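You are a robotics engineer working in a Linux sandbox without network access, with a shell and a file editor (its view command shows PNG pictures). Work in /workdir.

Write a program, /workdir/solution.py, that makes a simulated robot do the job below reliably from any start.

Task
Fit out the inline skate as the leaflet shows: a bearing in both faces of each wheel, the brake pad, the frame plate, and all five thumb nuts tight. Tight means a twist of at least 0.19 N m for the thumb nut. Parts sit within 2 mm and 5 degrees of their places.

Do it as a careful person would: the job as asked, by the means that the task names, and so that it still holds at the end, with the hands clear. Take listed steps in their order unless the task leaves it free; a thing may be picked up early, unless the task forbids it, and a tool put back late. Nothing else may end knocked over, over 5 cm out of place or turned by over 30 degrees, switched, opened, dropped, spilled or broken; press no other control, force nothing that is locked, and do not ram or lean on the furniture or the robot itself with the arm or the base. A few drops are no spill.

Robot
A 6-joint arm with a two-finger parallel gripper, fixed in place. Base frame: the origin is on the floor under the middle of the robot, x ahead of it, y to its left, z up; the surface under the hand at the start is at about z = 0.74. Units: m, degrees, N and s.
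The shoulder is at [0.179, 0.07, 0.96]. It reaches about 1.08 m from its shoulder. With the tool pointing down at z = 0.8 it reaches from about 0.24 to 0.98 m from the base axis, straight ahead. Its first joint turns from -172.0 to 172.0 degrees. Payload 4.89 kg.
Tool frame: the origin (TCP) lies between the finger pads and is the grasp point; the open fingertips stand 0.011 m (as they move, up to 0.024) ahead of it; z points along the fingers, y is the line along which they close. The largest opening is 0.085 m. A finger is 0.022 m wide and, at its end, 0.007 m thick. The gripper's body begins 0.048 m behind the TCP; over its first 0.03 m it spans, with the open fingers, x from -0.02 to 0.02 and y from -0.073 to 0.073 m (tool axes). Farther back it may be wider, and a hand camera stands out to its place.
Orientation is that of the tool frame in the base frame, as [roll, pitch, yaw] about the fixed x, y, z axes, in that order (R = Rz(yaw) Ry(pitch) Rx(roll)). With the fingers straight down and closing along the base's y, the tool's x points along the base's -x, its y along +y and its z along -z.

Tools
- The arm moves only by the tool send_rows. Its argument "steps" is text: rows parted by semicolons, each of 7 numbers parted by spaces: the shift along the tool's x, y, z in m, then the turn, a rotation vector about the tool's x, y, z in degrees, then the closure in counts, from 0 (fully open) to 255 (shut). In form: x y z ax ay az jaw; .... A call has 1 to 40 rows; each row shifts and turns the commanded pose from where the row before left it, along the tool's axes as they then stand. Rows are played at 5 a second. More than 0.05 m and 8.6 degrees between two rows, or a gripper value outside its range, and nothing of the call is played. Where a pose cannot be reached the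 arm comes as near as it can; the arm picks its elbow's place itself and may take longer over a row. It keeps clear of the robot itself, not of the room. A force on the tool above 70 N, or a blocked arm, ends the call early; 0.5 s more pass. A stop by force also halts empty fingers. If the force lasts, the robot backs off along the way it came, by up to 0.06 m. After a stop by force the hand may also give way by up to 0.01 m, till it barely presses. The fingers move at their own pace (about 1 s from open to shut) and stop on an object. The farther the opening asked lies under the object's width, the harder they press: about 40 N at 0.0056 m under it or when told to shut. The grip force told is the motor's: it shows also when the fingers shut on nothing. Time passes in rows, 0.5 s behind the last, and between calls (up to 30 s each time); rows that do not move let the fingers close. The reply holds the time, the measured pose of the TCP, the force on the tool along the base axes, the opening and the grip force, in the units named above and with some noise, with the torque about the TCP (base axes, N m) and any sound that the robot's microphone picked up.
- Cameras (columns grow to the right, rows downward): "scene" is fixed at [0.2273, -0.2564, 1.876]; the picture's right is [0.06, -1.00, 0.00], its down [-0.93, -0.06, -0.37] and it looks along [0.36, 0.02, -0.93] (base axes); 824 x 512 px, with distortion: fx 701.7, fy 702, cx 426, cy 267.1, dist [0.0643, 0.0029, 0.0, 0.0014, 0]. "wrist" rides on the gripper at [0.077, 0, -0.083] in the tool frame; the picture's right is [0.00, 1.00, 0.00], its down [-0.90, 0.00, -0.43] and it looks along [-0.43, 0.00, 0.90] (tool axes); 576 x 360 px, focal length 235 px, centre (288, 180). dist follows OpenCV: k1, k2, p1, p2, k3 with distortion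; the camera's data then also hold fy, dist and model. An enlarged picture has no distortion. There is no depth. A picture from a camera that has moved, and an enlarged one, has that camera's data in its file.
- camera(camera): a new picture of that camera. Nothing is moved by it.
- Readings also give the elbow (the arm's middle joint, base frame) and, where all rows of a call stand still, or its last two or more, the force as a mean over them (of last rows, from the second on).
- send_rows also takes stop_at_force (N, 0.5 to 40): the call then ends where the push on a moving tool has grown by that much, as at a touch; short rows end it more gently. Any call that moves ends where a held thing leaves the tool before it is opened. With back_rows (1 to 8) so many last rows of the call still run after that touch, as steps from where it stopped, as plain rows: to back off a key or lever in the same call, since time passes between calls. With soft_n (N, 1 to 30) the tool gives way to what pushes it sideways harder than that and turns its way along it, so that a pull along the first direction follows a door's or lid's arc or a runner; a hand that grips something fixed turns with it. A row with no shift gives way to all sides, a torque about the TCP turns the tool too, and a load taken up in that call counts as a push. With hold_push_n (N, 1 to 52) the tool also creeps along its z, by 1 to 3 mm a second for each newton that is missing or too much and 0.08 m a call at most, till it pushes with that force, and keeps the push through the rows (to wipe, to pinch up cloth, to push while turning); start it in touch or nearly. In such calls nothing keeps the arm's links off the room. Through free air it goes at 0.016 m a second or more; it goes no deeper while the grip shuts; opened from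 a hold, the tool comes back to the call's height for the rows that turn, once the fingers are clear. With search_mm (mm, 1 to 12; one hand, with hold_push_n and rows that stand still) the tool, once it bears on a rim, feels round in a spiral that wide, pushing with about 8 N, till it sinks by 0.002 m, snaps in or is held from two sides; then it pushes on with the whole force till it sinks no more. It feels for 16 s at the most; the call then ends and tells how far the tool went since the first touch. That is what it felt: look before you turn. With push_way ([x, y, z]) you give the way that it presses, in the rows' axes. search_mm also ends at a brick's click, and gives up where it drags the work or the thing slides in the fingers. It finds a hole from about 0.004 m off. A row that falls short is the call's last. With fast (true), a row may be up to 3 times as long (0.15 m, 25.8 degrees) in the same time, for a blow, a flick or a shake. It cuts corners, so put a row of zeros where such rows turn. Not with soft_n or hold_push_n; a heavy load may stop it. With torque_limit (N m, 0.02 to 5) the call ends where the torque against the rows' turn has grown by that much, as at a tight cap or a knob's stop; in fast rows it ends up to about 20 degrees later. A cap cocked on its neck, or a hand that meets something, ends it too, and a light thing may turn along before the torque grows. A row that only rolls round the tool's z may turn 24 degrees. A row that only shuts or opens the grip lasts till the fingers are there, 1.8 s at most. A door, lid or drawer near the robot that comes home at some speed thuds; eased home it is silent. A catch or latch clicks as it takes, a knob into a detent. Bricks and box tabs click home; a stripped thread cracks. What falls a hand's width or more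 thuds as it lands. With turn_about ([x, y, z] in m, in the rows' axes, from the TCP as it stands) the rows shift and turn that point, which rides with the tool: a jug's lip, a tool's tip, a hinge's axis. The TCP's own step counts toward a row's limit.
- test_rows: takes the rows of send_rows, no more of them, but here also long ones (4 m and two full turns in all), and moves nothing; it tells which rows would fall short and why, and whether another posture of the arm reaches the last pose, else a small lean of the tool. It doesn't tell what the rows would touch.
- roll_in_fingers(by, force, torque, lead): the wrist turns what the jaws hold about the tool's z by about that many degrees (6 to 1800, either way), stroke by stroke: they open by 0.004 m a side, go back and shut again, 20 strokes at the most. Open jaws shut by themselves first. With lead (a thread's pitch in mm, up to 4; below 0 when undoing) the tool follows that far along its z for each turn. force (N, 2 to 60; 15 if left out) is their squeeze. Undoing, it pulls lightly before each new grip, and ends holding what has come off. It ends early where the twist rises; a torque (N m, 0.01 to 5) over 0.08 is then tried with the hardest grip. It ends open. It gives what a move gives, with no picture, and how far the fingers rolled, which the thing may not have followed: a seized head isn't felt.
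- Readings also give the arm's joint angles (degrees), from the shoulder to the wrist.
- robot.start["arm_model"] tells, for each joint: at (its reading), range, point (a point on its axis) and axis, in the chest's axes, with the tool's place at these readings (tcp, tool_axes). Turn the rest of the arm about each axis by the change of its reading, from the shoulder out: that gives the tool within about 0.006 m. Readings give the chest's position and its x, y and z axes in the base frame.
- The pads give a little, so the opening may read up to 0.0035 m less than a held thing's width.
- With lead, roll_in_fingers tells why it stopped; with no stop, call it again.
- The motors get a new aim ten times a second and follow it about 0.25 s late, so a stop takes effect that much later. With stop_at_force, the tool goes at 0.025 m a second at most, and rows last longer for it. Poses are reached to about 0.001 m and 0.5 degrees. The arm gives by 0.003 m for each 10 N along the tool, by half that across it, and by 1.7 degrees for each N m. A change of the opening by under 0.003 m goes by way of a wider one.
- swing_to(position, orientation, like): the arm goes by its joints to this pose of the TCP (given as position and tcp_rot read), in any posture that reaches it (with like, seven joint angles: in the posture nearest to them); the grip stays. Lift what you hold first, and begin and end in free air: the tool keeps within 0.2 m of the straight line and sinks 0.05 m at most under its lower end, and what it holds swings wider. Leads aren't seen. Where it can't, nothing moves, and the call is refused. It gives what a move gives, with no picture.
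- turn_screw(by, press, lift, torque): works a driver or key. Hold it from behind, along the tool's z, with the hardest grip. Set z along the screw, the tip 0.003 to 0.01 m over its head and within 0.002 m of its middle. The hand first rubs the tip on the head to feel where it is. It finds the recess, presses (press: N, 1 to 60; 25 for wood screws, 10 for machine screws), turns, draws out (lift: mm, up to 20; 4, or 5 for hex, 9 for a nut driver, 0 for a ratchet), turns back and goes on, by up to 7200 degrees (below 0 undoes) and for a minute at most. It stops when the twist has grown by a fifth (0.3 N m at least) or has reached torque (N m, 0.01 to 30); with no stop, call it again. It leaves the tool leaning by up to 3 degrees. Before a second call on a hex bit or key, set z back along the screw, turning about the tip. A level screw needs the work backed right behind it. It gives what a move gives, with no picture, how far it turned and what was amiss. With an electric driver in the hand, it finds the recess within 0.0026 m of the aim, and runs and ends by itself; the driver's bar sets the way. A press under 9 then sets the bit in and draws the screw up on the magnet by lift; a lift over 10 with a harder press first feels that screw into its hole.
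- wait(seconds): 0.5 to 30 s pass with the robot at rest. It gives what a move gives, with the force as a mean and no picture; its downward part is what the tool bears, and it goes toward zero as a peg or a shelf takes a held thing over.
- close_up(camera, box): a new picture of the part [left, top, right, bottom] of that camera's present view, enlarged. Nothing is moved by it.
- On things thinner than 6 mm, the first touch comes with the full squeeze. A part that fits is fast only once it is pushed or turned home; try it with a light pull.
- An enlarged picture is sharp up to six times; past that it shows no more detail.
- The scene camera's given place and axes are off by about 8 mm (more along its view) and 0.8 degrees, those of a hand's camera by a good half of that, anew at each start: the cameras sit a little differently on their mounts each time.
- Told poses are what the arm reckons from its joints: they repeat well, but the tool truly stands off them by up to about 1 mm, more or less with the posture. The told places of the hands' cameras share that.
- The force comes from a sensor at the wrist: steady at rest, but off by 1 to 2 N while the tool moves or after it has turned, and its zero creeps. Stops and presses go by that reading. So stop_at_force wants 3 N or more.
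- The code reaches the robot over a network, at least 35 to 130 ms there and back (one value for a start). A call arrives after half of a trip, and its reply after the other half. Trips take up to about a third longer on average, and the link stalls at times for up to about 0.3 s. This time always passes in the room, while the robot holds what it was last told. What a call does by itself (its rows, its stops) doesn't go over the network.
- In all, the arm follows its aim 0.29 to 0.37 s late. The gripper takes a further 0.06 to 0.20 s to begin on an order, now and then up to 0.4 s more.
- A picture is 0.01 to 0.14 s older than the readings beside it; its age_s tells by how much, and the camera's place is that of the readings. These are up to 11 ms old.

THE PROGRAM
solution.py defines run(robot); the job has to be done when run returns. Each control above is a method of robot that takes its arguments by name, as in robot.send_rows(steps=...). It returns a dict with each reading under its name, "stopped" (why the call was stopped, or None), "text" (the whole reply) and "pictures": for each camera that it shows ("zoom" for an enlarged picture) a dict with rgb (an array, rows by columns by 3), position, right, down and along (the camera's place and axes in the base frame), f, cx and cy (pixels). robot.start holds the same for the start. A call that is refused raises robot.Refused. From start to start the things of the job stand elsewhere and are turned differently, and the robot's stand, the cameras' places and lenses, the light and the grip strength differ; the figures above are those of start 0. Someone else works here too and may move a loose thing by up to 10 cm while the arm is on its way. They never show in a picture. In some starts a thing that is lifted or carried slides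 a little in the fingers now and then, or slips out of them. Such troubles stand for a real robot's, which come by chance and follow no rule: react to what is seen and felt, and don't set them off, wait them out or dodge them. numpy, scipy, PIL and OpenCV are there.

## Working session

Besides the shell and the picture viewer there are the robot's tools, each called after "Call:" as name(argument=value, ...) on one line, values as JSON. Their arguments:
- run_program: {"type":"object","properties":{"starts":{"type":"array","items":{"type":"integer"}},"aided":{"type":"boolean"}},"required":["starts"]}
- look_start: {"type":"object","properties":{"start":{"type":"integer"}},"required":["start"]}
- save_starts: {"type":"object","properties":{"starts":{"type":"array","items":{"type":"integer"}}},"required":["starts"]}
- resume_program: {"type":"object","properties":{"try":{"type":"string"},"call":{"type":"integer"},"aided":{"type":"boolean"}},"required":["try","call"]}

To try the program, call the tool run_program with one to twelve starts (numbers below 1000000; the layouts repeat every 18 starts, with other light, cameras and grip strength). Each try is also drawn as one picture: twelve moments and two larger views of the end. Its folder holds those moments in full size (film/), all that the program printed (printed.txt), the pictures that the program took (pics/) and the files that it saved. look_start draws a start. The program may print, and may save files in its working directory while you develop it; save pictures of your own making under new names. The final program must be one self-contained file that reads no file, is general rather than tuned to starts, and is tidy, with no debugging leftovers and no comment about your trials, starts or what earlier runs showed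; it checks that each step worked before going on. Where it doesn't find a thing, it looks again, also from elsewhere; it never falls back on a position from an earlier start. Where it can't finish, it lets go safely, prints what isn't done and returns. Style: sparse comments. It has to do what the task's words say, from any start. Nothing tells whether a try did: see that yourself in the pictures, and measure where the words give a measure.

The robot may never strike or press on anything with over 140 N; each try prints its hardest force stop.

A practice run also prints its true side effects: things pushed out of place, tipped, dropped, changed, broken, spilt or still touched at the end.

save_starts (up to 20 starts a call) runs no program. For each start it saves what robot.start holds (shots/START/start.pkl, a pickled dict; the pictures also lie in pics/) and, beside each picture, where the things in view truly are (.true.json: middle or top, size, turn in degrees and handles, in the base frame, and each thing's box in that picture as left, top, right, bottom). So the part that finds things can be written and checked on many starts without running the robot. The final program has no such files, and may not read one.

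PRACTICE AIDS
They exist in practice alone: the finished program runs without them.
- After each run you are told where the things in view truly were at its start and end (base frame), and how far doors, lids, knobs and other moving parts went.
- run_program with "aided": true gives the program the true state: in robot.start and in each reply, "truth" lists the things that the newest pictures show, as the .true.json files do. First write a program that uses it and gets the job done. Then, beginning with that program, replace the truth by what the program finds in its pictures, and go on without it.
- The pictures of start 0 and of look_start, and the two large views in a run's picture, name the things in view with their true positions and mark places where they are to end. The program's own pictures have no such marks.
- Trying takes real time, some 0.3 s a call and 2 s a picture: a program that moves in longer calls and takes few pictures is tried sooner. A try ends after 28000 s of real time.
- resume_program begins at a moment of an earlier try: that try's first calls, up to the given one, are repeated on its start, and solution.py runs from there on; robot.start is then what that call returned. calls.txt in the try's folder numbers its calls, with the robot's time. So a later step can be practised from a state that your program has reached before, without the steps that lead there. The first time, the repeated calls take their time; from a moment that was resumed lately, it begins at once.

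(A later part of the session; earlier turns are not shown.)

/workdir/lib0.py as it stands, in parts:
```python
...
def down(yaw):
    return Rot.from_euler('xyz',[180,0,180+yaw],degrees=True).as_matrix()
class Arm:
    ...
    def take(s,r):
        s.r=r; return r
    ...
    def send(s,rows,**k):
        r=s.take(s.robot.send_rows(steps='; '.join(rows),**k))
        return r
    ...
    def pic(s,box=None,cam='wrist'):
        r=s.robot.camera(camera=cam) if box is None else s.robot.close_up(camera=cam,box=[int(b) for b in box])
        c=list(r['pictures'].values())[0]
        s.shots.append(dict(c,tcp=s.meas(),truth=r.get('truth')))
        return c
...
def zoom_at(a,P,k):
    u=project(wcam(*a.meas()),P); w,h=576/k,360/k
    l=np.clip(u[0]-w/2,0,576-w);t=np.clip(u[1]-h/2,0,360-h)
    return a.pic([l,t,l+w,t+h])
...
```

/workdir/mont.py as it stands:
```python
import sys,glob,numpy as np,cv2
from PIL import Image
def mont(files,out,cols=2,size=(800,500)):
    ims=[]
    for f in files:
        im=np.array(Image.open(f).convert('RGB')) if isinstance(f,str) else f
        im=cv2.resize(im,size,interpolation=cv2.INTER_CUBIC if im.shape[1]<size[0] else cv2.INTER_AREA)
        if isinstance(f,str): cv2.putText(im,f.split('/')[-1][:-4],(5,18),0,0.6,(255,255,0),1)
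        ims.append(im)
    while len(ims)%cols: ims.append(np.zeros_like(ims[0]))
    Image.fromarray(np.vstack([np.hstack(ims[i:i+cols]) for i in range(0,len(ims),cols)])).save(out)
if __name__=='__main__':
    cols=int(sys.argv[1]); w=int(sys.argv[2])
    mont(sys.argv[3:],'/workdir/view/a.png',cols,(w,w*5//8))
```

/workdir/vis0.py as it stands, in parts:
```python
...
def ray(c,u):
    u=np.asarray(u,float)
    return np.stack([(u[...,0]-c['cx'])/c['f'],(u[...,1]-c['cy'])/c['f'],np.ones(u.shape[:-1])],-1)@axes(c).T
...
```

```bash
cd /workdir; cat runs/007_start14/printed.txt | sed 's/M \[.*open/open/; s/pics.*//'
```

```text
 cmd [0. 0. 0.] tcp-cmd [-0.1  0.  -0.9] cam-cmd [-0.5 -0.3 -1.4] [6.9, 23.1, 0.0, 108.4, 131.4, 90.0, 6.8]
 cmd [0.  0.5 0. ] tcp-cmd [-0.2 -0.5  0.1] cam-cmd [-0.3 -0.8 -0.1] [6.9, 23.0, 0.0, 108.4, 131.3, 90.0, 6.8]
 cmd [0. 1. 0.] tcp-cmd [ 0.1  0.  -0.1] cam-cmd [-0.4 -0.6 -0.4] [7.0, 23.0, 0.0, 108.3, 131.3, 90.0, 6.9]
 cmd [0.  1.5 0. ] tcp-cmd [ 0.1 -0.5  0. ] cam-cmd [-0.4 -1.1 -0.3] [7.0, 23.0, 0.0, 108.3, 131.3, 90.0, 6.9]
 cmd [0. 1. 0.] tcp-cmd [0.1 0.  0. ] cam-cmd [-0.4 -0.6 -0.3] [7.0, 23.0, 0.0, 108.3, 131.3, 90.0, 6.9]
 cmd [0.  0.5 0. ] tcp-cmd [-0.2 -0.5 -0.2] cam-cmd [-0.3 -1.1 -0.4] [6.9, 23.0, 0.0, 108.4, 131.3, 90.0, 6.8]
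 cmd [0. 0. 0.] tcp-cmd [-0.2  0.  -0.2] cam-cmd [-0.3 -0.6 -0.4] [6.9, 23.0, 0.0, 108.4, 131.3, 90.0, 6.8]
 cmd [ 0.  -0.5  0. ] tcp-cmd [-0.2 -0.5  0.2] cam-cmd [-0.4 -1.  -0.4] [6.8, 22.9, 0.0, 108.4, 131.3, 90.0, 6.7]
 cmd [ 0.5 -0.5  0. ] tcp-cmd [-0.7 -0.5  0.2] cam-cmd [-0.9 -1.  -0.4] [6.8, 22.9, 0.0, 108.4, 131.3, 90.0, 6.7]
 cmd [ 1.  -0.5  0. ] tcp-cmd [ 0.1 -0.6  0. ] cam-cmd [-0.3 -1.1 -0.1] [6.7, 23.0, 0.0, 108.3, 131.3, 90.0, 6.7]
 cmd [ 1.5 -0.5  0. ] tcp-cmd [-0.4 -0.6  0. ] cam-cmd [-0.8 -1.1 -0.1] [6.7, 23.0, 0.0, 108.3, 131.3, 90.0, 6.7]
 cmd [ 1.  -0.5  0. ] tcp-cmd [ 0.1 -0.6  0. ] cam-cmd [-0.3 -1.1 -0.1] [6.7, 23.0, 0.0, 108.3, 131.3, 90.0, 6.7]
 cmd [ 0.5 -0.5  0. ] tcp-cmd [ 0.6 -0.6  0. ] cam-cmd [ 0.2 -1.  -0.1] [6.7, 23.0, 0.0, 108.3, 131.3, 90.0, 6.7]
 cmd [ 0.  -0.5  0. ] tcp-cmd [-0.1 -0.7  0.2] cam-cmd [-0.4 -0.9 -0.2] [6.8, 22.9, 0.0, 108.4, 131.3, 90.0, 6.7]
 cmd [-0.5 -0.5  0. ] tcp-cmd [ 0.4 -0.7  0.2] cam-cmd [ 0.1 -0.9 -0.2] [6.8, 22.9, 0.0, 108.4, 131.3, 90.0, 6.7]
 cmd [ -0.5  -0.5 -10. ] tcp-cmd [-0.6 -0.6  0.2] cam-cmd [-0.9 -0.8 -1.1] [6.8, 23.8, 0.0, 109.0, 132.8, 90.0, 6.7]
 cmd [-0.5 -0.5  0. ] tcp-cmd [-0.4 -0.7 -0.6] cam-cmd [-0.8 -1.  -0.8] [6.8, 22.9, 0.0, 108.6, 131.5, 90.0, 6.7]
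 cmd [-0.5  9.5  0. ] tcp-cmd [-0.5 -0.3 -0.7] cam-cmd [-0.7 -0.6 -0.8] [7.8, 23.3, 0.0, 108.0, 131.2, 90.0, 7.8]
 cmd [-0.5 -0.5  0. ] tcp-cmd [-0.3 -0.6 -0.3] cam-cmd [-0.6 -1.  -0.9] [6.8, 22.9, 0.0, 108.6, 131.5, 90.0, 6.7]
 cmd [ 9.5 -0.5  0. ] tcp-cmd [-0.2  0.2 -0.3] cam-cmd [-0.7 -0.4 -0.7] [6.7, 24.0, 0.0, 106.9, 130.8, 90.0, 6.7]
 cmd [-0.5 -0.5  0. ] tcp-cmd [-0.3 -0.3 -0.6] cam-cmd [-0.6 -0.6 -1.1] [6.8, 23.0, 0.0, 108.6, 131.5, 90.0, 6.7]
 cmd [-0.5 -0.5  0. ] tcp-cmd [-0.3 -0.4 -0.7] cam-cmd [-0.6 -0.6 -1.1] [6.8, 23.0, 0.0, 108.5, 131.5, 90.0, 6.7]
 cmd [-0.5 -0.5  0. ] tcp-cmd [-0.3 -0.4 -0.6] cam-cmd [-0.6 -0.6 -1.1] [6.8, 23.0, 0.0, 108.5, 131.5, 90.0, 6.7]
go t 33.3 pos [0.5294, 0.1999, 0.7748] err mm [-0.6 -0.1 -0.2] deg [-0.   0.1  0. ] F [-0.4, -0.4, -0.4] open 0.0054 1.4 stop None 
go t 35.1 pos [0.5296, 0.1999, 0.7631] err mm [-0.4 -0.1 23.1] deg [0.  0.2 0. ] F [0.0, -0.3, 1.3] open 0.0 22.1 stop stopped in row 6: the force on the tool changed by as much as was asked; the commanded pose now lies on the row's line, as far along as the tool got 
time_s: 35.1
position: [0.5296, 0.1999, 0.7631]
tcp_rot: [180.0, -0.2, 180.0]
wrist_force: [0.0, -0.3, 1.3]
moment: [0.01, 0.04, 0.01]
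opening: 0.0
gripper_force: 22.1

w t 36.1 pos [0.5296, 0.1999, 0.7631] err mm [-0.4 -0.1 23.1] deg [0.  0.2 0. ] F [0.4, -0.3, 0.6] open 0.0 22.1 stop None 
go t 37.0 pos [0.5296, 0.1999, 0.7631] err mm [ 0.   0.  -0.5] deg [0.  0.2 0. ] F [0.2, -0.4, 0.4] open 0.0 22.1 stop None 
go t 37.8 pos [0.5299, 0.1999, 0.7643] err mm [0.3 0.  0.2] deg [0.  0.2 0. ] F [0.7, -0.5, 0.2] open 0.0 21.9 stop None 
go t 38.6 pos [0.5298, 0.2001, 0.763] err mm [0.2 0.2 0.9] deg [ 0.   0.1 -0. ] F [-0.2, -0.6, 2.6] open 0.0 22.5 stop None 
go t 39.5 pos [0.5298, 0.2001, 0.7629] err mm [0.2 0.2 1.8] deg [ 0.   0.1 -0. ] F [-0.8, -0.5, 5.4] open 0.0 22.4 stop None 
go t 40.3 pos [0.5298, 0.2001, 0.7629] err mm [0.2 0.2 2.8] deg [ 0.   0.1 -0. ] F [-1.4, -0.7, 8.2] open 0.0 22.2 stop None 
go t 41.1 pos [0.5297, 0.1999, 0.77] err mm [ 0.1  0.  -0.1] deg [0.  0.2 0. ] F [0.1, -0.6, 0.2] open 0.0 22.1 stop None 
go t 42.0 pos [0.5306, 0.1999, 0.7748] err mm [ 0.6 -0.1 -0.2] deg [0.  0.2 0. ] F [0.2, -0.2, -0.2] open 0.0221 0.0 stop None 
go t 43.8 pos [0.5308, 0.2, 0.7632] err mm [ 0.8  0.  23.2] deg [0.  0.2 0. ] F [0.2, -0.1, 1.7] open 0.0221 0.1 stop stopped in row 6: the force on the tool changed by as much as was asked; the commanded pose now lies on the row's line, as far along as the tool got 
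time_s: 43.8
position: [0.5308, 0.2, 0.7632]
tcp_rot: [180.0, -0.2, 180.0]
wrist_force: [0.2, -0.1, 1.7]
moment: [0.01, 0.06, 0.01]
opening: 0.0221
gripper_force: 0.1

w t 44.8 pos [0.5308, 0.2, 0.7632] err mm [ 0.8  0.  23.2] deg [0.  0.2 0. ] F [0.4, -0.2, 1.1] open 0.0221 0.0 stop None 
go t 45.6 pos [0.5308, 0.2, 0.7632] err mm [ 0.   0.  -0.5] deg [0.  0.2 0. ] F [0.5, -0.3, 0.8] open 0.0221 0.0 stop None 
go t 46.5 pos [0.5296, 0.1999, 0.7645] err mm [-1.2 -0.1  0.3] deg [0.  0.2 0. ] F [0.7, -0.6, 0.9] open 0.0221 0.0 stop None 
go t 47.3 pos [0.5295, 0.2001, 0.7633] err mm [-1.3  0.1  1.1] deg [ 0.   0.1 -0. ] F [-0.4, -0.1, 3.7] open 0.0221 0.1 stop None 
go t 48.1 pos [0.5295, 0.2001, 0.7633] err mm [-1.3  0.1  2.1] deg [ 0.   0.1 -0. ] F [-1.1, -0.4, 6.3] open 0.0221 0.0 stop None 
go t 49.0 pos [0.5295, 0.2001, 0.7633] err mm [-1.3  0.1  3.1] deg [ 0.   0.1 -0. ] F [-1.8, -0.3, 9.1] open 0.0221 0.1 stop None 
go t 49.8 pos [0.5295, 0.2, 0.7701] err mm [-1.3  0.  -0.1] deg [0.  0.2 0. ] F [0.3, 0.3, 0.8] open 0.0221 0.0 stop None 
go t 51.2 pos [0.5297, 0.2001, 0.7755] err mm [-0.3  0.1  0.5] deg [0.  0.2 0. ] F [-0.1, -0.2, -0.1] open 0.0588 0.0 stop None 
go t 53.3 pos [0.5297, 0.1999, 0.7584] err mm [-0.3 -0.1 18.4] deg [0.  0.2 0. ] F [0.2, 0.2, 1.7] open 0.0588 0.2 stop stopped in row 8: the force on the tool changed by as much as was asked; the commanded pose now lies on the row's line, as far along as the tool got 
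time_s: 53.3
position: [0.5297, 0.1999, 0.7584]
tcp_rot: [180.0, -0.2, 180.0]
wrist_force: [0.2, 0.2, 1.7]
moment: [-0.03, 0.08, 0.01]
opening: 0.0588
gripper_force: 0.2

w t 54.4 pos [0.5297, 0.1999, 0.7584] err mm [-0.3 -0.1 18.4] deg [0.  0.2 0. ] F [0.4, 0.2, 0.9] open 0.0588 0.6 stop None 
go t 55.2 pos [0.5297, 0.1999, 0.7584] err mm [ 0.   0.  -0.5] deg [0.  0.2 0. ] F [0.5, 0.2, 0.9] open 0.0588 0.0 stop None 
go t 56.0 pos [0.5299, 0.2, 0.7596] err mm [0.2 0.1 0.2] deg [0.  0.2 0. ] F [0.6, 0.0, 0.3] open 0.0588 0.1 stop None 
go t 56.9 pos [0.53, 0.2001, 0.7585] err mm [0.3 0.2 1.1] deg [0.  0.2 0. ] F [0.1, 0.1, 2.9] open 0.0588 0.1 stop None 
go t 57.7 pos [0.5299, 0.2001, 0.7584] err mm [0.2 0.2 2. ] deg [ 0.   0.1 -0. ] F [-0.4, 0.1, 5.4] open 0.0592 0.4 stop None 
go t 58.6 pos [0.5299, 0.2001, 0.7584] err mm [0.2 0.2 3. ] deg [ 0.   0.1 -0. ] F [-1.0, -0.1, 8.0] open 0.0592 1.3 stop None 
go t 59.4 pos [0.5296, 0.2, 0.7648] err mm [-0.1  0.1 -0.6] deg [0.  0.2 0. ] F [0.6, 0.1, 0.1] open 0.0588 0.0 stop None 
go t 60.9 pos [0.5296, 0.2, 0.7753] err mm [-0.4  0.   0.3] deg [0.  0.2 0. ] F [0.0, 0.1, 0.3] open 0.0847 0.1 stop None 
go t 63.5 pos [0.5297, 0.2001, 0.7503] err mm [-0.3  0.1 10.3] deg [0.  0.2 0. ] F [-0.1, 0.1, 1.4] open 0.0853 0.3 stop stopped in row 11: the force on the tool changed by as much as was asked; the commanded pose now lies on the row's line, as far along as the tool got 
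time_s: 63.5
position: [0.5297, 0.2001, 0.7503]
tcp_rot: [180.0, -0.2, 180.0]
wrist_force: [-0.1, 0.1, 1.4]
moment: [-0.01, 0.02, 0.02]
opening: 0.0853
gripper_force: 0.3

w t 64.6 pos [0.5297, 0.2001, 0.7503] err mm [-0.3  0.1 10.3] deg [0.  0.2 0. ] F [0.3, 0.0, 1.0] open 0.0853 0.2 stop None 
go t 65.4 pos [0.5297, 0.2001, 0.7503] err mm [ 0.   0.  -0.5] deg [0.  0.2 0. ] F [0.2, -0.1, 1.1] open 0.0853 0.3 stop None 
go t 66.3 pos [0.5301, 0.2001, 0.7513] err mm [0.4 0.  0. ] deg [0.  0.2 0. ] F [0.8, 0.3, 0.1] open 0.0847 0.0 stop None 
go t 67.1 pos [0.5299, 0.2001, 0.7503] err mm [0.2 0.  1. ] deg [ 0.   0.1 -0. ] F [0.2, 0.9, 2.8] open 0.0853 0.6 stop None 
go t 67.9 pos [0.5299, 0.2001, 0.7501] err mm [0.2 0.  1.8] deg [ 0.   0.1 -0. ] F [-0.4, 0.7, 5.5] open 0.0857 1.7 stop None 
go t 68.8 pos [0.5299, 0.2001, 0.7501] err mm [0.2 0.  2.8] deg [ 0.   0.1 -0. ] F [-1.1, 0.4, 8.9] open 0.0857 1.2 stop None 
go t 69.6 pos [0.5297, 0.2003, 0.7569] err mm [ 0.   0.2 -0.4] deg [0.  0.2 0. ] F [0.9, -0.1, -0.5] open 0.0847 0.0 stop None 
```

```bash
cd /workdir; cat > t4.py <<'E'
from vis0 import *
np.set_printoptions(precision=2,suppress=True,linewidth=160)
for s in range(18):
    d=pickle.load(open(f'shots/{s}/start.pkl','rb')); c=d['pictures']['wrist']
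    R=Rot.from_euler('xyz',d['tcp_rot'],degrees=True).as_matrix()
    m=d['arm_model']
    print(s,(c['position']-d['position'])*1000,(np.array(m['tcp'])+[0,0,.96]-d['position'])*1000,(np.array(m['tcp'])+d['chest position']-d['position'])*1000, np.degrees(np.arcsin(-(R.T@c['along'])[0])).round(2))
S=pickle.load(open('S14.pkl','rb'))
# stud geometry from the side zoom (2x picture coordinates)
def onx(c,u,x):
    d=ray(c,np.array(u)/2-0.25); return (c['position']+d*(x-c['position'][0])/d[0])*1000
c=S[21]
for n,u,x in [('collar c',(365,263),.649),('collarL',(324,264),.649),('collarR',(407,264),.649),('shankL',(333,400),.649),('shankR',(390,400),.649),('thread start',(360,470),.645),('chamfer start',(358,538),.645),('tip',(357,555),.649),('tipL',(337,556),.649),('tipR',(379,556),.649),('thrL',(328,540),.649),('thrR',(389,540),.649),('frame front top',(600,222),.635),('frame front bottom',(600,183),.635),('frame back',(600,329),.685),('block top',(1000,471),.685),('block L',(868,471),.685),('block R',(1136,471),.685),('block2',(66,478),.685),('sole top',(300,643),.692),('sole top',(750,665),.692)]:
    print(n,onx(c,u,x))
c=S[24]
def ony(c,u,y):
    d=ray(c,(np.array(u)-[0,720])/2-0.25); return (c['position']+d*(y-c['position'][1])/d[1])*1000
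for n,u,y in [('collar5',(537,863),-.281),('tip5',(535,1100),-.281),('tip4',(589,1186),-.224),('frame l',(358,820),-.296),('frame r',(670,820),-.296),('block a',(410,1058),-.26),('block b',(378,1058),-.26),('block a0',(411,938),-.26),('block b0',(381,938),-.26),('sole',(460,1340),-.08),('sole2',(375,1230),-.24)]:
    print(n,ony(c,u,y))
E
python3 t4.py
```

```text
0 [-77.   -0.6  82.1] [0.3 0.  0. ] [0.2 0.1 0. ] 25.56
1 [-76.8  -0.8  81.8] [0.1 0.  0. ] [0.2 0.  0.1] 25.46
2 [-76.2  -0.1  82.5] [0.2 0.  0.2] [ 0.1 -0.1  0. ] 25.54
3 [-77.5   0.   82.2] [-0.4 -0.1 -0.1] [-0.5 -0.2 -0.3] 25.54
4 [-77.4  -0.1  82.1] [-0.1  0.1 -0.1] [-0.1  0.3 -0.2] 25.55
5 [-77.5  -0.5  81.8] [ 0.   0.  -0.1] [ 0.  -0.1 -0.1] 25.55
6 [-76.6  -0.5  82.2] [0.2 0.1 0. ] [0.3 0.2 0. ] 25.5
7 [-76.6   0.1  82.2] [-0.2 -0.1  0.2] [-0.2 -0.2  0.3] 25.53
8 [-77.4  -0.4  82.2] [ 0.1 -0.2  0. ] [ 0.3 -0.4 -0.1] 25.43
9 [-77.3   0.1  82.2] [0.2 0.  0.1] [0.2 0.1 0.2] 25.5
10 [-77.1   0.7  81.7] [-0.2 -0.2 -0.1] [-0.1 -0.3 -0.1] 25.44
11 [-76.7  -0.4  82.3] [ 0.   0.  -0.2] [ 0.1  0.2 -0.3] 25.42
12 [-76.8   0.7  82.2] [ 0.  -0.2  0.1] [ 0.1 -0.2  0.1] 25.49
13 [-76.6  -0.6  82.1] [ 0.  -0.1 -0.1] [ 0.1 -0.1 -0.2] 25.48
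14 [-77.6  -0.7  81.9] [-0.2 -0.2 -0.2] [-0.4 -0.3 -0.1] 25.47
15 [-77.4  -0.2  81.9] [-0.1 -0.2  0. ] [-0.1 -0.4 -0.1] 25.4
16 [-77.1  -0.4  82.3] [-0.1 -0.2  0. ] [-0.2 -0.2  0.2] 25.44
17 [-76.6  -0.8  82.1] [ 0.1 -0.1 -0.1] [ 0.1  0.  -0.1] 25.47
collar c [ 649.   -161.26  787.14]
collarL [ 649.   -166.87  787.22]
collarR [ 649.   -155.5   787.34]
shankL [ 649.   -165.14  806.48]
shankR [ 649.   -157.49  806.55]
thread start [ 645.   -160.81  817.02]
chamfer start [ 645.   -160.88  826.02]
tip [ 649.   -161.45  827.55]
tipL [ 649.   -164.07  827.66]
tipR [ 649.   -158.56  827.71]
thrL [ 649.   -165.31  825.52]
thrR [ 649.   -157.28  825.59]
frame front top [ 635.   -129.16  786.62]
frame front bottom [ 635.   -129.1   781.22]
frame back [ 685.   -128.87  786.05]
block top [685.   -68.26 809.21]
block L [685.   -88.33 809.02]
block R [685.   -47.61 809.41]
block2 [ 685.   -210.57  808.96]
sole top [ 692.   -175.15  833.52]
sole top [ 692.   -106.62  837.46]
collar5 [ 657.4  -281.    787.22]
tip5 [ 657.58 -281.    827.51]
tip4 [ 649.55 -224.    827.26]
frame l [ 684.17 -296.    787.15]
frame r [ 636.53 -296.    787.71]
block a [ 679.77 -260.    813.35]
block b [ 685.23 -260.    813.29]
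block a0 [ 680.36 -260.    791.06]
block b0 [ 685.63 -260.    791.01]
sole [686.95 -80.   836.9 ]
sole2 [ 687.59 -240.    838.71]
```

```bash
cd /workdir; cat >> lib0.py <<'E'
import builtins
_log=open('log.txt','w')
def print(*x):
    builtins.print(*x,file=_log); _log.flush()
np.set_printoptions(precision=2,suppress=True,linewidth=200)
def touch(a,z,f=4,step=0.003):
    p0=a.p.copy()
    r=a.send(a.rows([p0[0],p0[1],z],step=step),stop_at_force=f)
    if r['stopped']: a.p=np.array([p0[0],p0[1],r['position'][2]])
    return r
def brief(a,tag=''):
    r=a.r
    ex=[l for l in r['text'].split('\n') if l.split(':')[0] not in ('time_s','position','tcp_rot','wrist_force','moment','opening','gripper_force','joint angles','elbow','chest position','chest axes',"joints allow a turn about the tool's z of")]
    print(tag,r['time_s'],np.array(r['position'])*1000,'cmdz %.1f'%(a.p[2]*1000),'F',r['wrist_force'],'M',r['moment'],'op',r['opening'],r['gripper_force'],[e.replace('the commanded pose now lies on the row\'s line, as far along as the tool got','').replace('the force on the tool changed by as much as was asked','force') for e in ex])
def mv(a,p,R=None,jaw=None,step=0.045,hold=1,**k):
    rows=a.rows(p,R,jaw,step)+['0 0 0 0 0 0 %d'%a.jaw]*hold
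    for i in range(0,len(rows),40): a.send(rows[i:i+40],**k)
def grip(a,jaw):
    a.jaw=jaw; a.send(['0 0 0 0 0 0 %d'%jaw]*3)
E
cat > body.py <<'E'
def run(robot):
    a=Arm(robot)
    mv(a,[0.67,-0.16,0.95],down(90),255)
    for y,ds in [(-0.13,[36,38,40,42,44,47,52]),(-0.19,[44]),(-0.225,[33,36,44]),(-0.24,[44]),(-0.25,[44]),(-0.26,[44]),(-0.07,[32,35,44]),(-0.04,[44])]:
        for d in ds:
            mv(a,[0.6495+(d-7)*.001,y,0.87])
            touch(a,0.815,3); brief(a,'y %d d %d tip %.1f'%(y*1000,d,(a.r['position'][2]-0.0232)*1000))
            mv(a,[a.p[0],a.p[1],0.87],hold=0)
    mv(a,[0.65,-0.3,0.92],jaw=30)
    mv(a,[0.728,-0.377,0.85],down(8)); brief(a)
    mv(a,[0.728,-0.377,0.768],hold=3); brief(a)
    grip(a,255); brief(a)
    mv(a,[0.728,-0.377,0.79],step=0.005,hold=4); brief(a)
    a.pic()
    mv(a,[0.728,-0.377,0.768],step=0.005); grip(a,30)
    mv(a,[0.728,-0.377,0.80])
    P=np.array([0.728+0.1*np.cos(.14),-0.377+0.1*np.sin(.14),0.8])
    mv(a,P);mv(a,P-[0,0,.032],hold=3);brief(a)
    grip(a,255); brief(a)
    mv(a,P,step=0.005,hold=4); brief(a)
    a.pic();a.pic([480,60,680,300],'scene')
    a.take(robot.wait(seconds=5)); brief(a)
    a.pic()
E
cat lib0.py body.py > solution.py
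```

```text
(no output)
```

Call:
run_program(starts=[14])

```text
start 14: the program ran to its end; ended at 104 s after 72 calls; force stops 0; side effects: sk frame is still touched; picture: runs/008_start14/film.png
truly, at the start (base frame, m): ball bearing middle [0.587, 0.166, 0.76], turned -90.0 degrees; ball bearing middle [0.587, 0.11, 0.76], turned -90.0 degrees; ball bearing middle [0.643, 0.166, 0.76], turned -90.0 degrees; ball bearing middle [0.643, 0.11, 0.76], turned -90.0 degrees; ball bearing middle [0.699, 0.166, 0.76], turned -90.0 degrees; ball bearing middle [0.699, 0.11, 0.76], turned -90.0 degrees; ball bearing middle [0.755, 0.166, 0.76], turned -90.0 degrees; ball bearing middle [0.755, 0.11, 0.76], turned -90.0 degrees; skate wheel middle [0.555, 0.279, 0.751], turned -31.0 degrees; skate wheel middle [0.72, 0.3, 0.751], turned 47.0 degrees; skate wheel middle [0.56, -0.076, 0.751], turned 169.0 degrees; skate wheel middle [0.856, 0.307, 0.751], turned 64.0 degrees; brake pad middle [0.617, -0.476, 0.751], turned 28.0 degrees; outer frame plate middle [0.728, -0.377, 0.755], turned 8.0 degrees; thumb nut middle [0.779, -0.583, 0.747], turned 36.0 degrees; thumb nut middle [0.568, -0.614, 0.747], turned -104.0 degrees
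truly, at the end (base frame, m): ball bearing middle [0.587, 0.166, 0.76], turned -90.0 degrees; ball bearing middle [0.587, 0.11, 0.76], turned -90.0 degrees; ball bearing middle [0.643, 0.166, 0.76], turned -90.0 degrees; ball bearing middle [0.643, 0.11, 0.76], turned -90.0 degrees; ball bearing middle [0.699, 0.166, 0.76], turned -90.0 degrees; ball bearing middle [0.699, 0.11, 0.76], turned -90.0 degrees; ball bearing middle [0.755, 0.166, 0.76], turned -90.0 degrees; ball bearing middle [0.755, 0.11, 0.76], turned -90.0 degrees; skate wheel middle [0.555, 0.279, 0.751], turned -31.0 degrees; skate wheel middle [0.72, 0.3, 0.751], turned 47.0 degrees; skate wheel middle [0.856, 0.307, 0.751], turned 64.0 degrees; brake pad middle [0.617, -0.476, 0.751], turned 28.0 degrees; outer frame plate middle [0.728, -0.377, 0.786], turned 8.0 degrees; thumb nut middle [0.779, -0.583, 0.747], turned 36.0 degrees; thumb nut middle [0.568, -0.614, 0.747], turned -104.0 degrees; thumb nut middle [0.621, -0.666, 0.747], turned 178.0 degrees
```

```bash
cd /workdir; cat runs/008_start14/log.txt; python3 mont.py 3 640 $(ls runs/008_start14/pics/*.png | tail -4) runs/008_start14/film/1[01]*
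```

```text
y -130 d 36 tip 831.6 6.3 [ 677.8 -130.8  854.8] cmdz 854.8 F [-0.2, 0.0, -0.5] M [0.01, 0.0, 0.01] op 0.0 22.2 ['stopped in row 7: force; ']
y -130 d 38 tip 833.6 10.0 [ 680.  -130.3  856.8] cmdz 856.8 F [-0.2, 0.2, 1.1] M [-0.02, -0.03, 0.01] op 0.0 22.2 ['stopped in row 7: force; ']
y -130 d 40 tip 834.7 13.7 [ 681.9 -130.5  857.9] cmdz 857.9 F [0.3, 0.1, -0.3] M [-0.01, 0.03, 0.01] op 0.0 21.3 ['stopped in row 6: force; ']
y -130 d 42 tip 837.7 17.1 [ 683.5 -130.6  860.9] cmdz 860.9 F [-0.1, -0.1, 0.4] M [0.01, 0.01, 0.03] op 0.0 21.6 ['stopped in row 5: force; ']
y -130 d 44 tip 839.6 20.5 [ 686.  -130.6  862.8] cmdz 862.8 F [-0.2, 0.0, 1.6] M [0.01, -0.04, 0.01] op 0.0 21.4 ['stopped in row 5: force; ']
y -130 d 47 tip 839.7 23.9 [ 689.1 -130.3  862.9] cmdz 862.9 F [-0.4, -0.1, 0.5] M [0.0, -0.05, 0.01] op 0.0 22.5 ['stopped in row 5: force; ']
y -130 d 52 tip 839.7 27.2 [ 694.3 -130.5  862.9] cmdz 862.9 F [0.1, -0.2, 0.5] M [0.01, 0.04, 0.03] op 0.0 21.4 ['stopped in row 5: force; ']
y -190 d 44 tip 837.4 31.0 [ 686.  -190.6  860.6] cmdz 860.6 F [-0.7, -0.5, 1.5] M [0.07, -0.02, 0.02] op 0.0 21.5 ['stopped in row 5: force; ']
y -225 d 33 tip 804.0 36.8 [ 674.9 -225.2  827.2] cmdz 827.2 F [-0.3, 0.0, -0.1] M [-0.01, -0.05, 0.02] op 0.0 22.0 ['stopped in row 17: force; ']
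y -225 d 36 tip 827.8 41.0 [ 678.3 -225.3  851. ] cmdz 851.0 F [-0.2, 0.0, 1.6] M [-0.01, -0.02, 0.0] op 0.0 21.3 ['stopped in row 9: force; ']
y -225 d 44 tip 836.0 44.6 [ 686.1 -225.4  859.2] cmdz 859.2 F [-0.4, 0.0, 1.0] M [0.0, 0.05, 0.02] op 0.0 21.7 ['stopped in row 6: force; ']
y -240 d 44 tip 834.9 48.3 [ 686.  -240.6  858.1] cmdz 858.1 F [-1.1, 0.2, 0.2] M [-0.04, -0.06, 0.02] op 0.0 22.2 ['stopped in row 6: force; ']
y -250 d 44 tip 832.4 52.1 [ 686.5 -250.6  855.6] cmdz 855.6 F [-0.2, -0.1, 0.9] M [0.0, -0.01, 0.02] op 0.0 22.0 ['stopped in row 7: force; ']
y -260 d 44 tip 827.0 56.3 [ 686.2 -260.4  850.2] cmdz 850.2 F [0.0, -0.5, -0.1] M [-0.02, 0.0, -0.01] op 0.0 21.6 ['stopped in row 9: force; ']
y -70 d 32 tip 804.0 62.9 [674.  -70.6 827.2] cmdz 827.2 F [0.2, 0.3, 0.2] M [-0.04, 0.08, -0.02] op 0.0 22.3 ['stopped in row 17: force; ']
y -70 d 35 tip 828.2 67.1 [677.4 -69.8 851.4] cmdz 851.4 F [0.4, 0.3, -0.2] M [-0.04, 0.06, 0.0] op 0.0 21.8 ['stopped in row 9: force; ']
y -70 d 44 tip 838.2 70.6 [685.8 -70.5 861.4] cmdz 861.4 F [-0.6, -0.8, 1.4] M [0.15, 0.03, 0.01] op 0.0 22.1 ['stopped in row 5: force; ']
y -40 d 44 tip 830.7 74.5 [686.7 -40.2 853.9] cmdz 853.9 F [0.5, 0.2, 0.5] M [-0.02, 0.09, 0.01] op 0.0 22.0 ['stopped in row 8: force; ']
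 80.2 [ 726.9 -377.2  849.2] cmdz 850.0 F [-0.8, 2.0, -2.2] M [-0.39, -0.06, -0.12] op 0.0751 0.0 []
 81.9 [ 727.2 -377.5  767.5] cmdz 768.0 F [-0.4, 1.9, -2.2] M [-0.37, -0.01, -0.11] op 0.0751 0.0 ['mean force: [-0.27, 1.62, -2.4]']
 83.7 [ 727.3 -377.4  767.7] cmdz 768.0 F [-0.3, 1.7, -2.0] M [-0.35, 0.02, -0.12] op 0.05 33.0 ['mean force: [-0.25, 1.81, -2.23]']
 86.1 [ 727.1 -377.2  789.4] cmdz 790.0 F [0.1, 2.4, -3.8] M [-0.45, 0.07, -0.12] op 0.05 32.7 ['mean force: [-0.16, 2.49, -3.87]']
 93.6 [ 825.9 -363.5  767.9] cmdz 768.0 F [-0.2, 2.3, -1.6] M [-0.43, 0.01, -0.12] op 0.0755 0.0 ['mean force: [-0.23, 1.81, -2.03]']
 95.6 [ 826.  -363.5  768. ] cmdz 768.0 F [-0.6, 2.2, 1.0] M [-0.4, -0.02, -0.12] op 0.05 32.3 ['mean force: [-0.45, 2.25, -0.55]']
 98.4 [ 826.6 -363.5  799.4] cmdz 800.0 F [-0.5, 1.9, -3.7] M [-0.35, -0.21, -0.13] op 0.05 32.7 ['mean force: [-0.38, 1.97, -3.74]']
 104.1 [ 826.6 -363.5  799.4] cmdz 800.0 F [-0.7, 1.7, -3.6] M [-0.33, -0.24, -0.12] op 0.05 32.2 ['mean force: [-0.52, 1.79, -3.69]']
```

View /workdir/view/a.png

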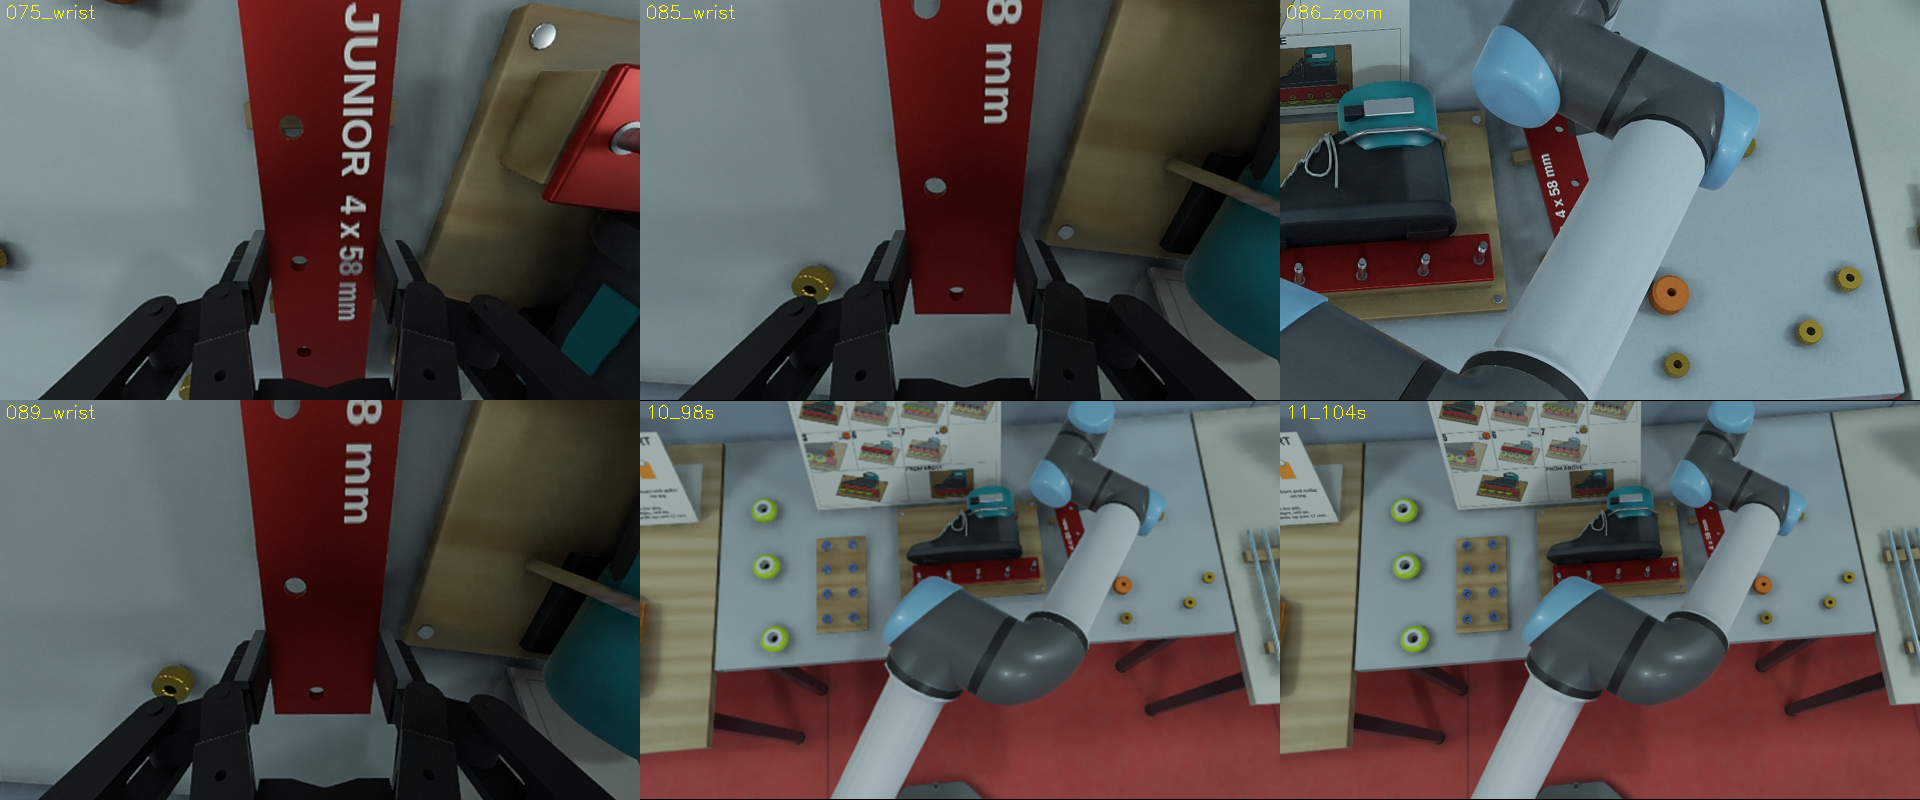

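```bash
cd /workdir; cat >> lib0.py <<'E'
def jawfor(w): return int(np.clip(round((0.0853-w)/0.0853*255),0,255))
def fine(a,p,R=None):
    mv(a,p,R,hold=2)
    e=np.array(p)-a.r['position']; e[2]=0
    a.p=a.p-e
def ramp(a,depth,n,tag):
    for i in range(n):
        mv(a,a.p-[0,0,depth/n],step=0.002,hold=1); brief(a,tag)
E
cat > body.py <<'E'
def run(robot):
    a=Arm(robot)
    off=np.array([.0005,.0004,0])
    ST=[np.array([.6492,y,0])+off for y in (-.0374,-.0994,-.1614,-.2234)]
    Z=lambda z:np.array([0,0,z])
    TIP=0.0232
    def bearing(B,S,zend):
        B=np.array([*B,0])+off
        mv(a,B+Z(0.9),down(0),jawfor(0.036))
        fine(a,B+Z(0.80)); mv(a,B+Z(0.756+TIP),step=0.01); brief(a,'at bearing')
        grip(a,255); brief(a,'grip')
        mv(a,B+Z(0.80),step=0.005);brief(a,'lifted')
        mv(a,B+Z(0.88))
        fine(a,S+Z(0.88)); fine(a,S+Z(0.832+TIP)); brief(a,'hover')
        zoom_at(a,S+Z(0.835),3)
        a.send(a.rows(S+Z(0.829+TIP)))
        touch(a,zend+TIP,4);brief(a,'down')
        zoom_at(a,S+Z(zend),3)
        grip(a,jawfor(0.03)); brief(a,'open')
        zoom_at(a,S+Z(zend),3)
    def press(S,z0,w,depth=0.012,n=6):
        mv(a,S+Z(z0+TIP)); grip(a,jawfor(w))
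        touch(a,z0-0.02+TIP,4); brief(a,'touch tip z %.1f'%(a.r['position'][2]*1000-23.2))
        ramp(a,depth,n,'press')
        mv(a,S+Z(z0+TIP)); zoom_at(a,S+Z(z0-.005),3)
        mv(a,S+Z(0.9))
    mv(a,[0.6,0.1,0.95],down(0))
    bearing([.5864,.1096],ST[1],0.7875)
    press(ST[1],0.803,0.012,0.004,2)
    W=np.array([.56,-.076,0])
    mv(a,W+Z(0.9),down(0),0)
    mv(a,W+Z(0.747+.0184),step=0.02); grip(a,255); brief(a,'wheel')
    mv(a,W+Z(0.88)); 
    R=down(40);S=ST[1]
    fine(a,S+Z(0.88),R); fine(a,S+Z(0.842+0.0184)); zoom_at(a,S+Z(0.84),2)
    touch(a,0.790+0.0184,5); brief(a,'wheel down, bottom %.1f'%(a.r['position'][2]*1000-18.4-7))
    zoom_at(a,S+Z(0.81),2)
    grip(a,jawfor(0.063)); brief(a,'open')
    zoom_at(a,S+Z(0.81),2)
    mv(a,S+Z(0.86)); mv(a,S+Z(0.86),down(0))
    press(S,0.822,0.024,0.014,7)
    bearing([.5865,.1656],ST[1],0.8095)
    press(S,0.822,0.012,0.014,7)
E
cat lib0.py body.py > solution.py
```

```text
(no output)
```

Call:
run_program(starts=[14])

```text
start 14: the program ran to its end; ended at 99 s after 76 calls; force stops 0; side effects: none; picture: runs/009_start14/film.png
truly, at the start (base frame, m): ball bearing middle [0.587, 0.166, 0.76], turned -90.0 degrees; ball bearing middle [0.587, 0.11, 0.76], turned -90.0 degrees; ball bearing middle [0.643, 0.166, 0.76], turned -90.0 degrees; ball bearing middle [0.643, 0.11, 0.76], turned -90.0 degrees; ball bearing middle [0.699, 0.166, 0.76], turned -90.0 degrees; ball bearing middle [0.699, 0.11, 0.76], turned -90.0 degrees; ball bearing middle [0.755, 0.166, 0.76], turned -90.0 degrees; ball bearing middle [0.755, 0.11, 0.76], turned -90.0 degrees; skate wheel middle [0.555, 0.279, 0.751], turned -31.0 degrees; skate wheel middle [0.72, 0.3, 0.751], turned 47.0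 degrees; skate wheel middle [0.56, -0.076, 0.751], turned 169.0 degrees; skate wheel middle [0.856, 0.307, 0.751], turned 64.0 degrees; brake pad middle [0.617, -0.476, 0.751], turned 28.0 degrees; outer frame plate middle [0.728, -0.377, 0.755], turned 8.0 degrees; thumb nut middle [0.779, -0.583, 0.747], turned 36.0 degrees; thumb nut middle [0.568, -0.614, 0.747], turned -104.0 degrees
truly, at the end (base frame, m): ball bearing middle [0.65, -0.099, 0.805], turned -101.0 degrees; ball bearing middle [0.643, 0.166, 0.76], turned -90.0 degrees; ball bearing middle [0.643, 0.11, 0.76], turned -90.0 degrees; ball bearing middle [0.699, 0.166, 0.76], turned -90.0 degrees; ball bearing middle [0.699, 0.11, 0.76], turned -90.0 degrees; ball bearing middle [0.755, 0.166, 0.76], turned -90.0 degrees; ball bearing middle [0.755, 0.11, 0.76], turned -90.0 degrees; skate wheel middle [0.555, 0.279, 0.751], turned -31.0 degrees; skate wheel middle [0.72, 0.3, 0.751], turned 47.0 degrees; skate wheel middle [0.65, -0.099, 0.798], turned -152.0 degrees; skate wheel middle [0.856, 0.307, 0.751], turned 64.0 degrees; brake pad middle [0.617, -0.476, 0.751], turned 28.0 degrees; outer frame plate middle [0.728, -0.377, 0.755], turned 8.0 degrees; thumb nut middle [0.779, -0.583, 0.747], turned 36.0 degrees; thumb nut middle [0.568, -0.614, 0.747], turned -104.0 degrees; thumb nut middle [0.621, -0.666, 0.747], turned 178.0 degrees
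```

```bash
cd /workdir; cat runs/009_start14/log.txt | sed 's/mean force/mf/'; python3 mont.py 4 480 $(ls runs/009_start14/pics/*zoom.png)
```

```text
at bearing 6.9 [586.6 109.5 779.3] cmdz 779.2 F [-0.1, -0.4, 0.6] M [0.06, -0.03, -0.02] op 0.0367 0.0 []
grip 8.8 [586.6 109.5 779.5] cmdz 779.2 F [-0.1, -0.6, 0.6] M [0.07, -0.02, -0.01] op 0.0221 32.6 ['mf: [-0.03, -0.52, 0.61]']
lifted 10.6 [586.8 109.5 800. ] cmdz 800.0 F [-0.2, -0.4, 0.0] M [0.06, -0.03, -0.03] op 0.0221 33.0 []
hover 15.2 [649.7 -98.4 855.1] cmdz 855.2 F [0.1, -0.3, 0.0] M [0.02, 0.01, 0.01] op 0.0211 32.5 ['mf: [0.34, -0.47, -0.21]']
down 19.5 [649.9 -99.3 810.4] cmdz 810.7 F [0.0, 0.0, 0.0] M [0.01, -0.01, 0.0] op 0.0211 33.0 []
open 21.0 [649.8 -99.3 810.4] cmdz 810.7 F [-0.2, 0.0, 0.1] M [0.01, -0.04, 0.0] op 0.0299 0.0 ['mf: [-0.13, -0.04, 0.3]']
touch tip z 793.9 25.3 [650.  -99.2 817.1] cmdz 817.1 F [-0.4, -0.2, 1.2] M [0.05, -0.05, 0.02] op 0.0119 0.0 ['stopped in row 5: force; ']
press 26.5 [650.  -99.2 817.1] cmdz 815.1 F [-1.4, 0.0, 5.7] M [0.08, -0.01, 0.02] op 0.0119 0.1 []
press 27.7 [650.  -99.2 817. ] cmdz 813.1 F [-2.4, 0.4, 10.3] M [0.11, 0.05, 0.02] op 0.0119 0.0 []
wheel 35.6 [559.9 -75.9 765.8] cmdz 765.4 F [0.4, -0.5, 0.2] M [0.08, 0.06, 0.0] op 0.0568 32.6 ['mf: [0.29, -0.39, 0.38]']
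wheel down, bottom 788.0 44.6 [649.7 -99.  813.4] cmdz 813.4 F [-1.2, 0.5, 1.2] M [-0.06, -0.11, 0.01] op 0.0568 32.7 ['stopped in row 18: force; ']
open 46.3 [649.5 -98.9 813.6] cmdz 813.4 F [0.2, 0.2, 0.1] M [-0.03, 0.02, 0.02] op 0.0626 0.3 ['mf: [0.06, 0.3, 0.08]']
touch tip z 808.8 54.2 [649.5 -99.  832. ] cmdz 832.0 F [0.2, 0.1, 0.8] M [0.0, 0.01, 0.02] op 0.0245 0.2 ['stopped in row 7: force; ']
press 55.4 [649.6 -99.  831.9] cmdz 830.0 F [-0.2, 0.5, 5.0] M [0.0, 0.1, 0.03] op 0.0245 0.1 []
press 56.6 [649.6 -99.1 831.9] cmdz 828.0 F [-1.6, 0.9, 9.4] M [0.02, 0.12, 0.03] op 0.0245 0.0 []
press 57.9 [649.7 -99.1 831.9] cmdz 826.0 F [-2.4, 1.1, 14.2] M [0.07, 0.17, 0.02] op 0.0245 0.8 []
press 59.1 [649.8 -99.2 831.8] cmdz 824.0 F [-3.7, 1.7, 18.6] M [0.07, 0.21, 0.02] op 0.0248 1.3 []
press 61.0 [650.  -99.3 831.8] cmdz 822.0 F [-5.1, 2.3, 23.0] M [0.08, 0.22, 0.0] op 0.0248 1.8 []
press 62.2 [650.  -99.3 831.9] cmdz 820.0 F [-6.0, 2.5, 27.9] M [0.11, 0.32, 0.0] op 0.0252 3.2 []
press 63.4 [650.  -99.4 831.8] cmdz 818.0 F [-7.4, 3.0, 32.2] M [0.1, 0.34, -0.01] op 0.0255 4.3 []
at bearing 71.2 [587.1 165.6 777.4] cmdz 779.2 F [0.1, 0.3, -0.2] M [-0.03, -0.01, 0.01] op 0.036 0.0 []
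grip 73.0 [587.1 165.6 777.5] cmdz 779.2 F [0.1, 0.0, 0.0] M [0.01, -0.02, 0.0] op 0.0221 32.8 ['mf: [0.15, 0.06, -0.06]']
lifted 74.8 [586.9 165.8 798.3] cmdz 800.0 F [0.6, 0.0, -0.5] M [-0.02, 0.08, -0.01] op 0.0221 33.1 []
hover 79.7 [650.1 -99.1 854.8] cmdz 855.2 F [0.4, 0.7, -0.2] M [-0.11, 0.04, 0.01] op 0.0207 32.4 ['mf: [0.58, 0.51, -0.26]']
down 82.3 [649.9 -98.6 842.4] cmdz 842.4 F [1.1, 0.2, -0.1] M [-0.04, 0.1, 0.0] op 0.0207 33.2 ['stopped in row 5: force; ']
open 83.8 [650.  -98.6 842.4] cmdz 842.4 F [0.8, 0.1, -0.1] M [-0.02, 0.12, 0.0] op 0.0296 0.1 ['mf: [0.82, 0.19, -0.29]']
touch tip z 809.2 88.3 [649.6 -98.8 832.4] cmdz 832.4 F [-0.5, 1.1, 0.5] M [-0.1, -0.07, 0.01] op 0.0119 0.4 ['stopped in row 6: force; ']
press 89.6 [649.6 -98.8 832.4] cmdz 830.4 F [-1.1, 1.0, 4.6] M [-0.03, 0.03, 0.01] op 0.0119 0.1 []
press 90.8 [649.7 -98.8 832.4] cmdz 828.4 F [-2.0, 1.6, 9.5] M [-0.04, 0.08, 0.0] op 0.0119 0.2 []
press 92.0 [649.7 -98.9 832.3] cmdz 826.4 F [-3.3, 2.0, 14.2] M [-0.03, 0.11, 0.0] op 0.0119 0.0 []
press 93.2 [649.7 -98.9 832.3] cmdz 824.4 F [-4.5, 2.2, 18.6] M [0.02, 0.14, 0.0] op 0.0119 0.0 []
press 94.5 [649.7 -98.9 832.3] cmdz 822.4 F [-5.5, 2.4, 23.2] M [0.05, 0.18, 0.01] op 0.0119 0.6 []
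press 95.7 [649.8 -99.  832.3] cmdz 820.4 F [-6.6, 2.9, 27.9] M [0.07, 0.24, 0.01] op 0.0119 0.7 []
press 97.0 [649.8 -99.1 832.3] cmdz 818.4 F [-7.6, 3.1, 32.7] M [0.11, 0.26, 0.01] op 0.0122 1.2 []
```

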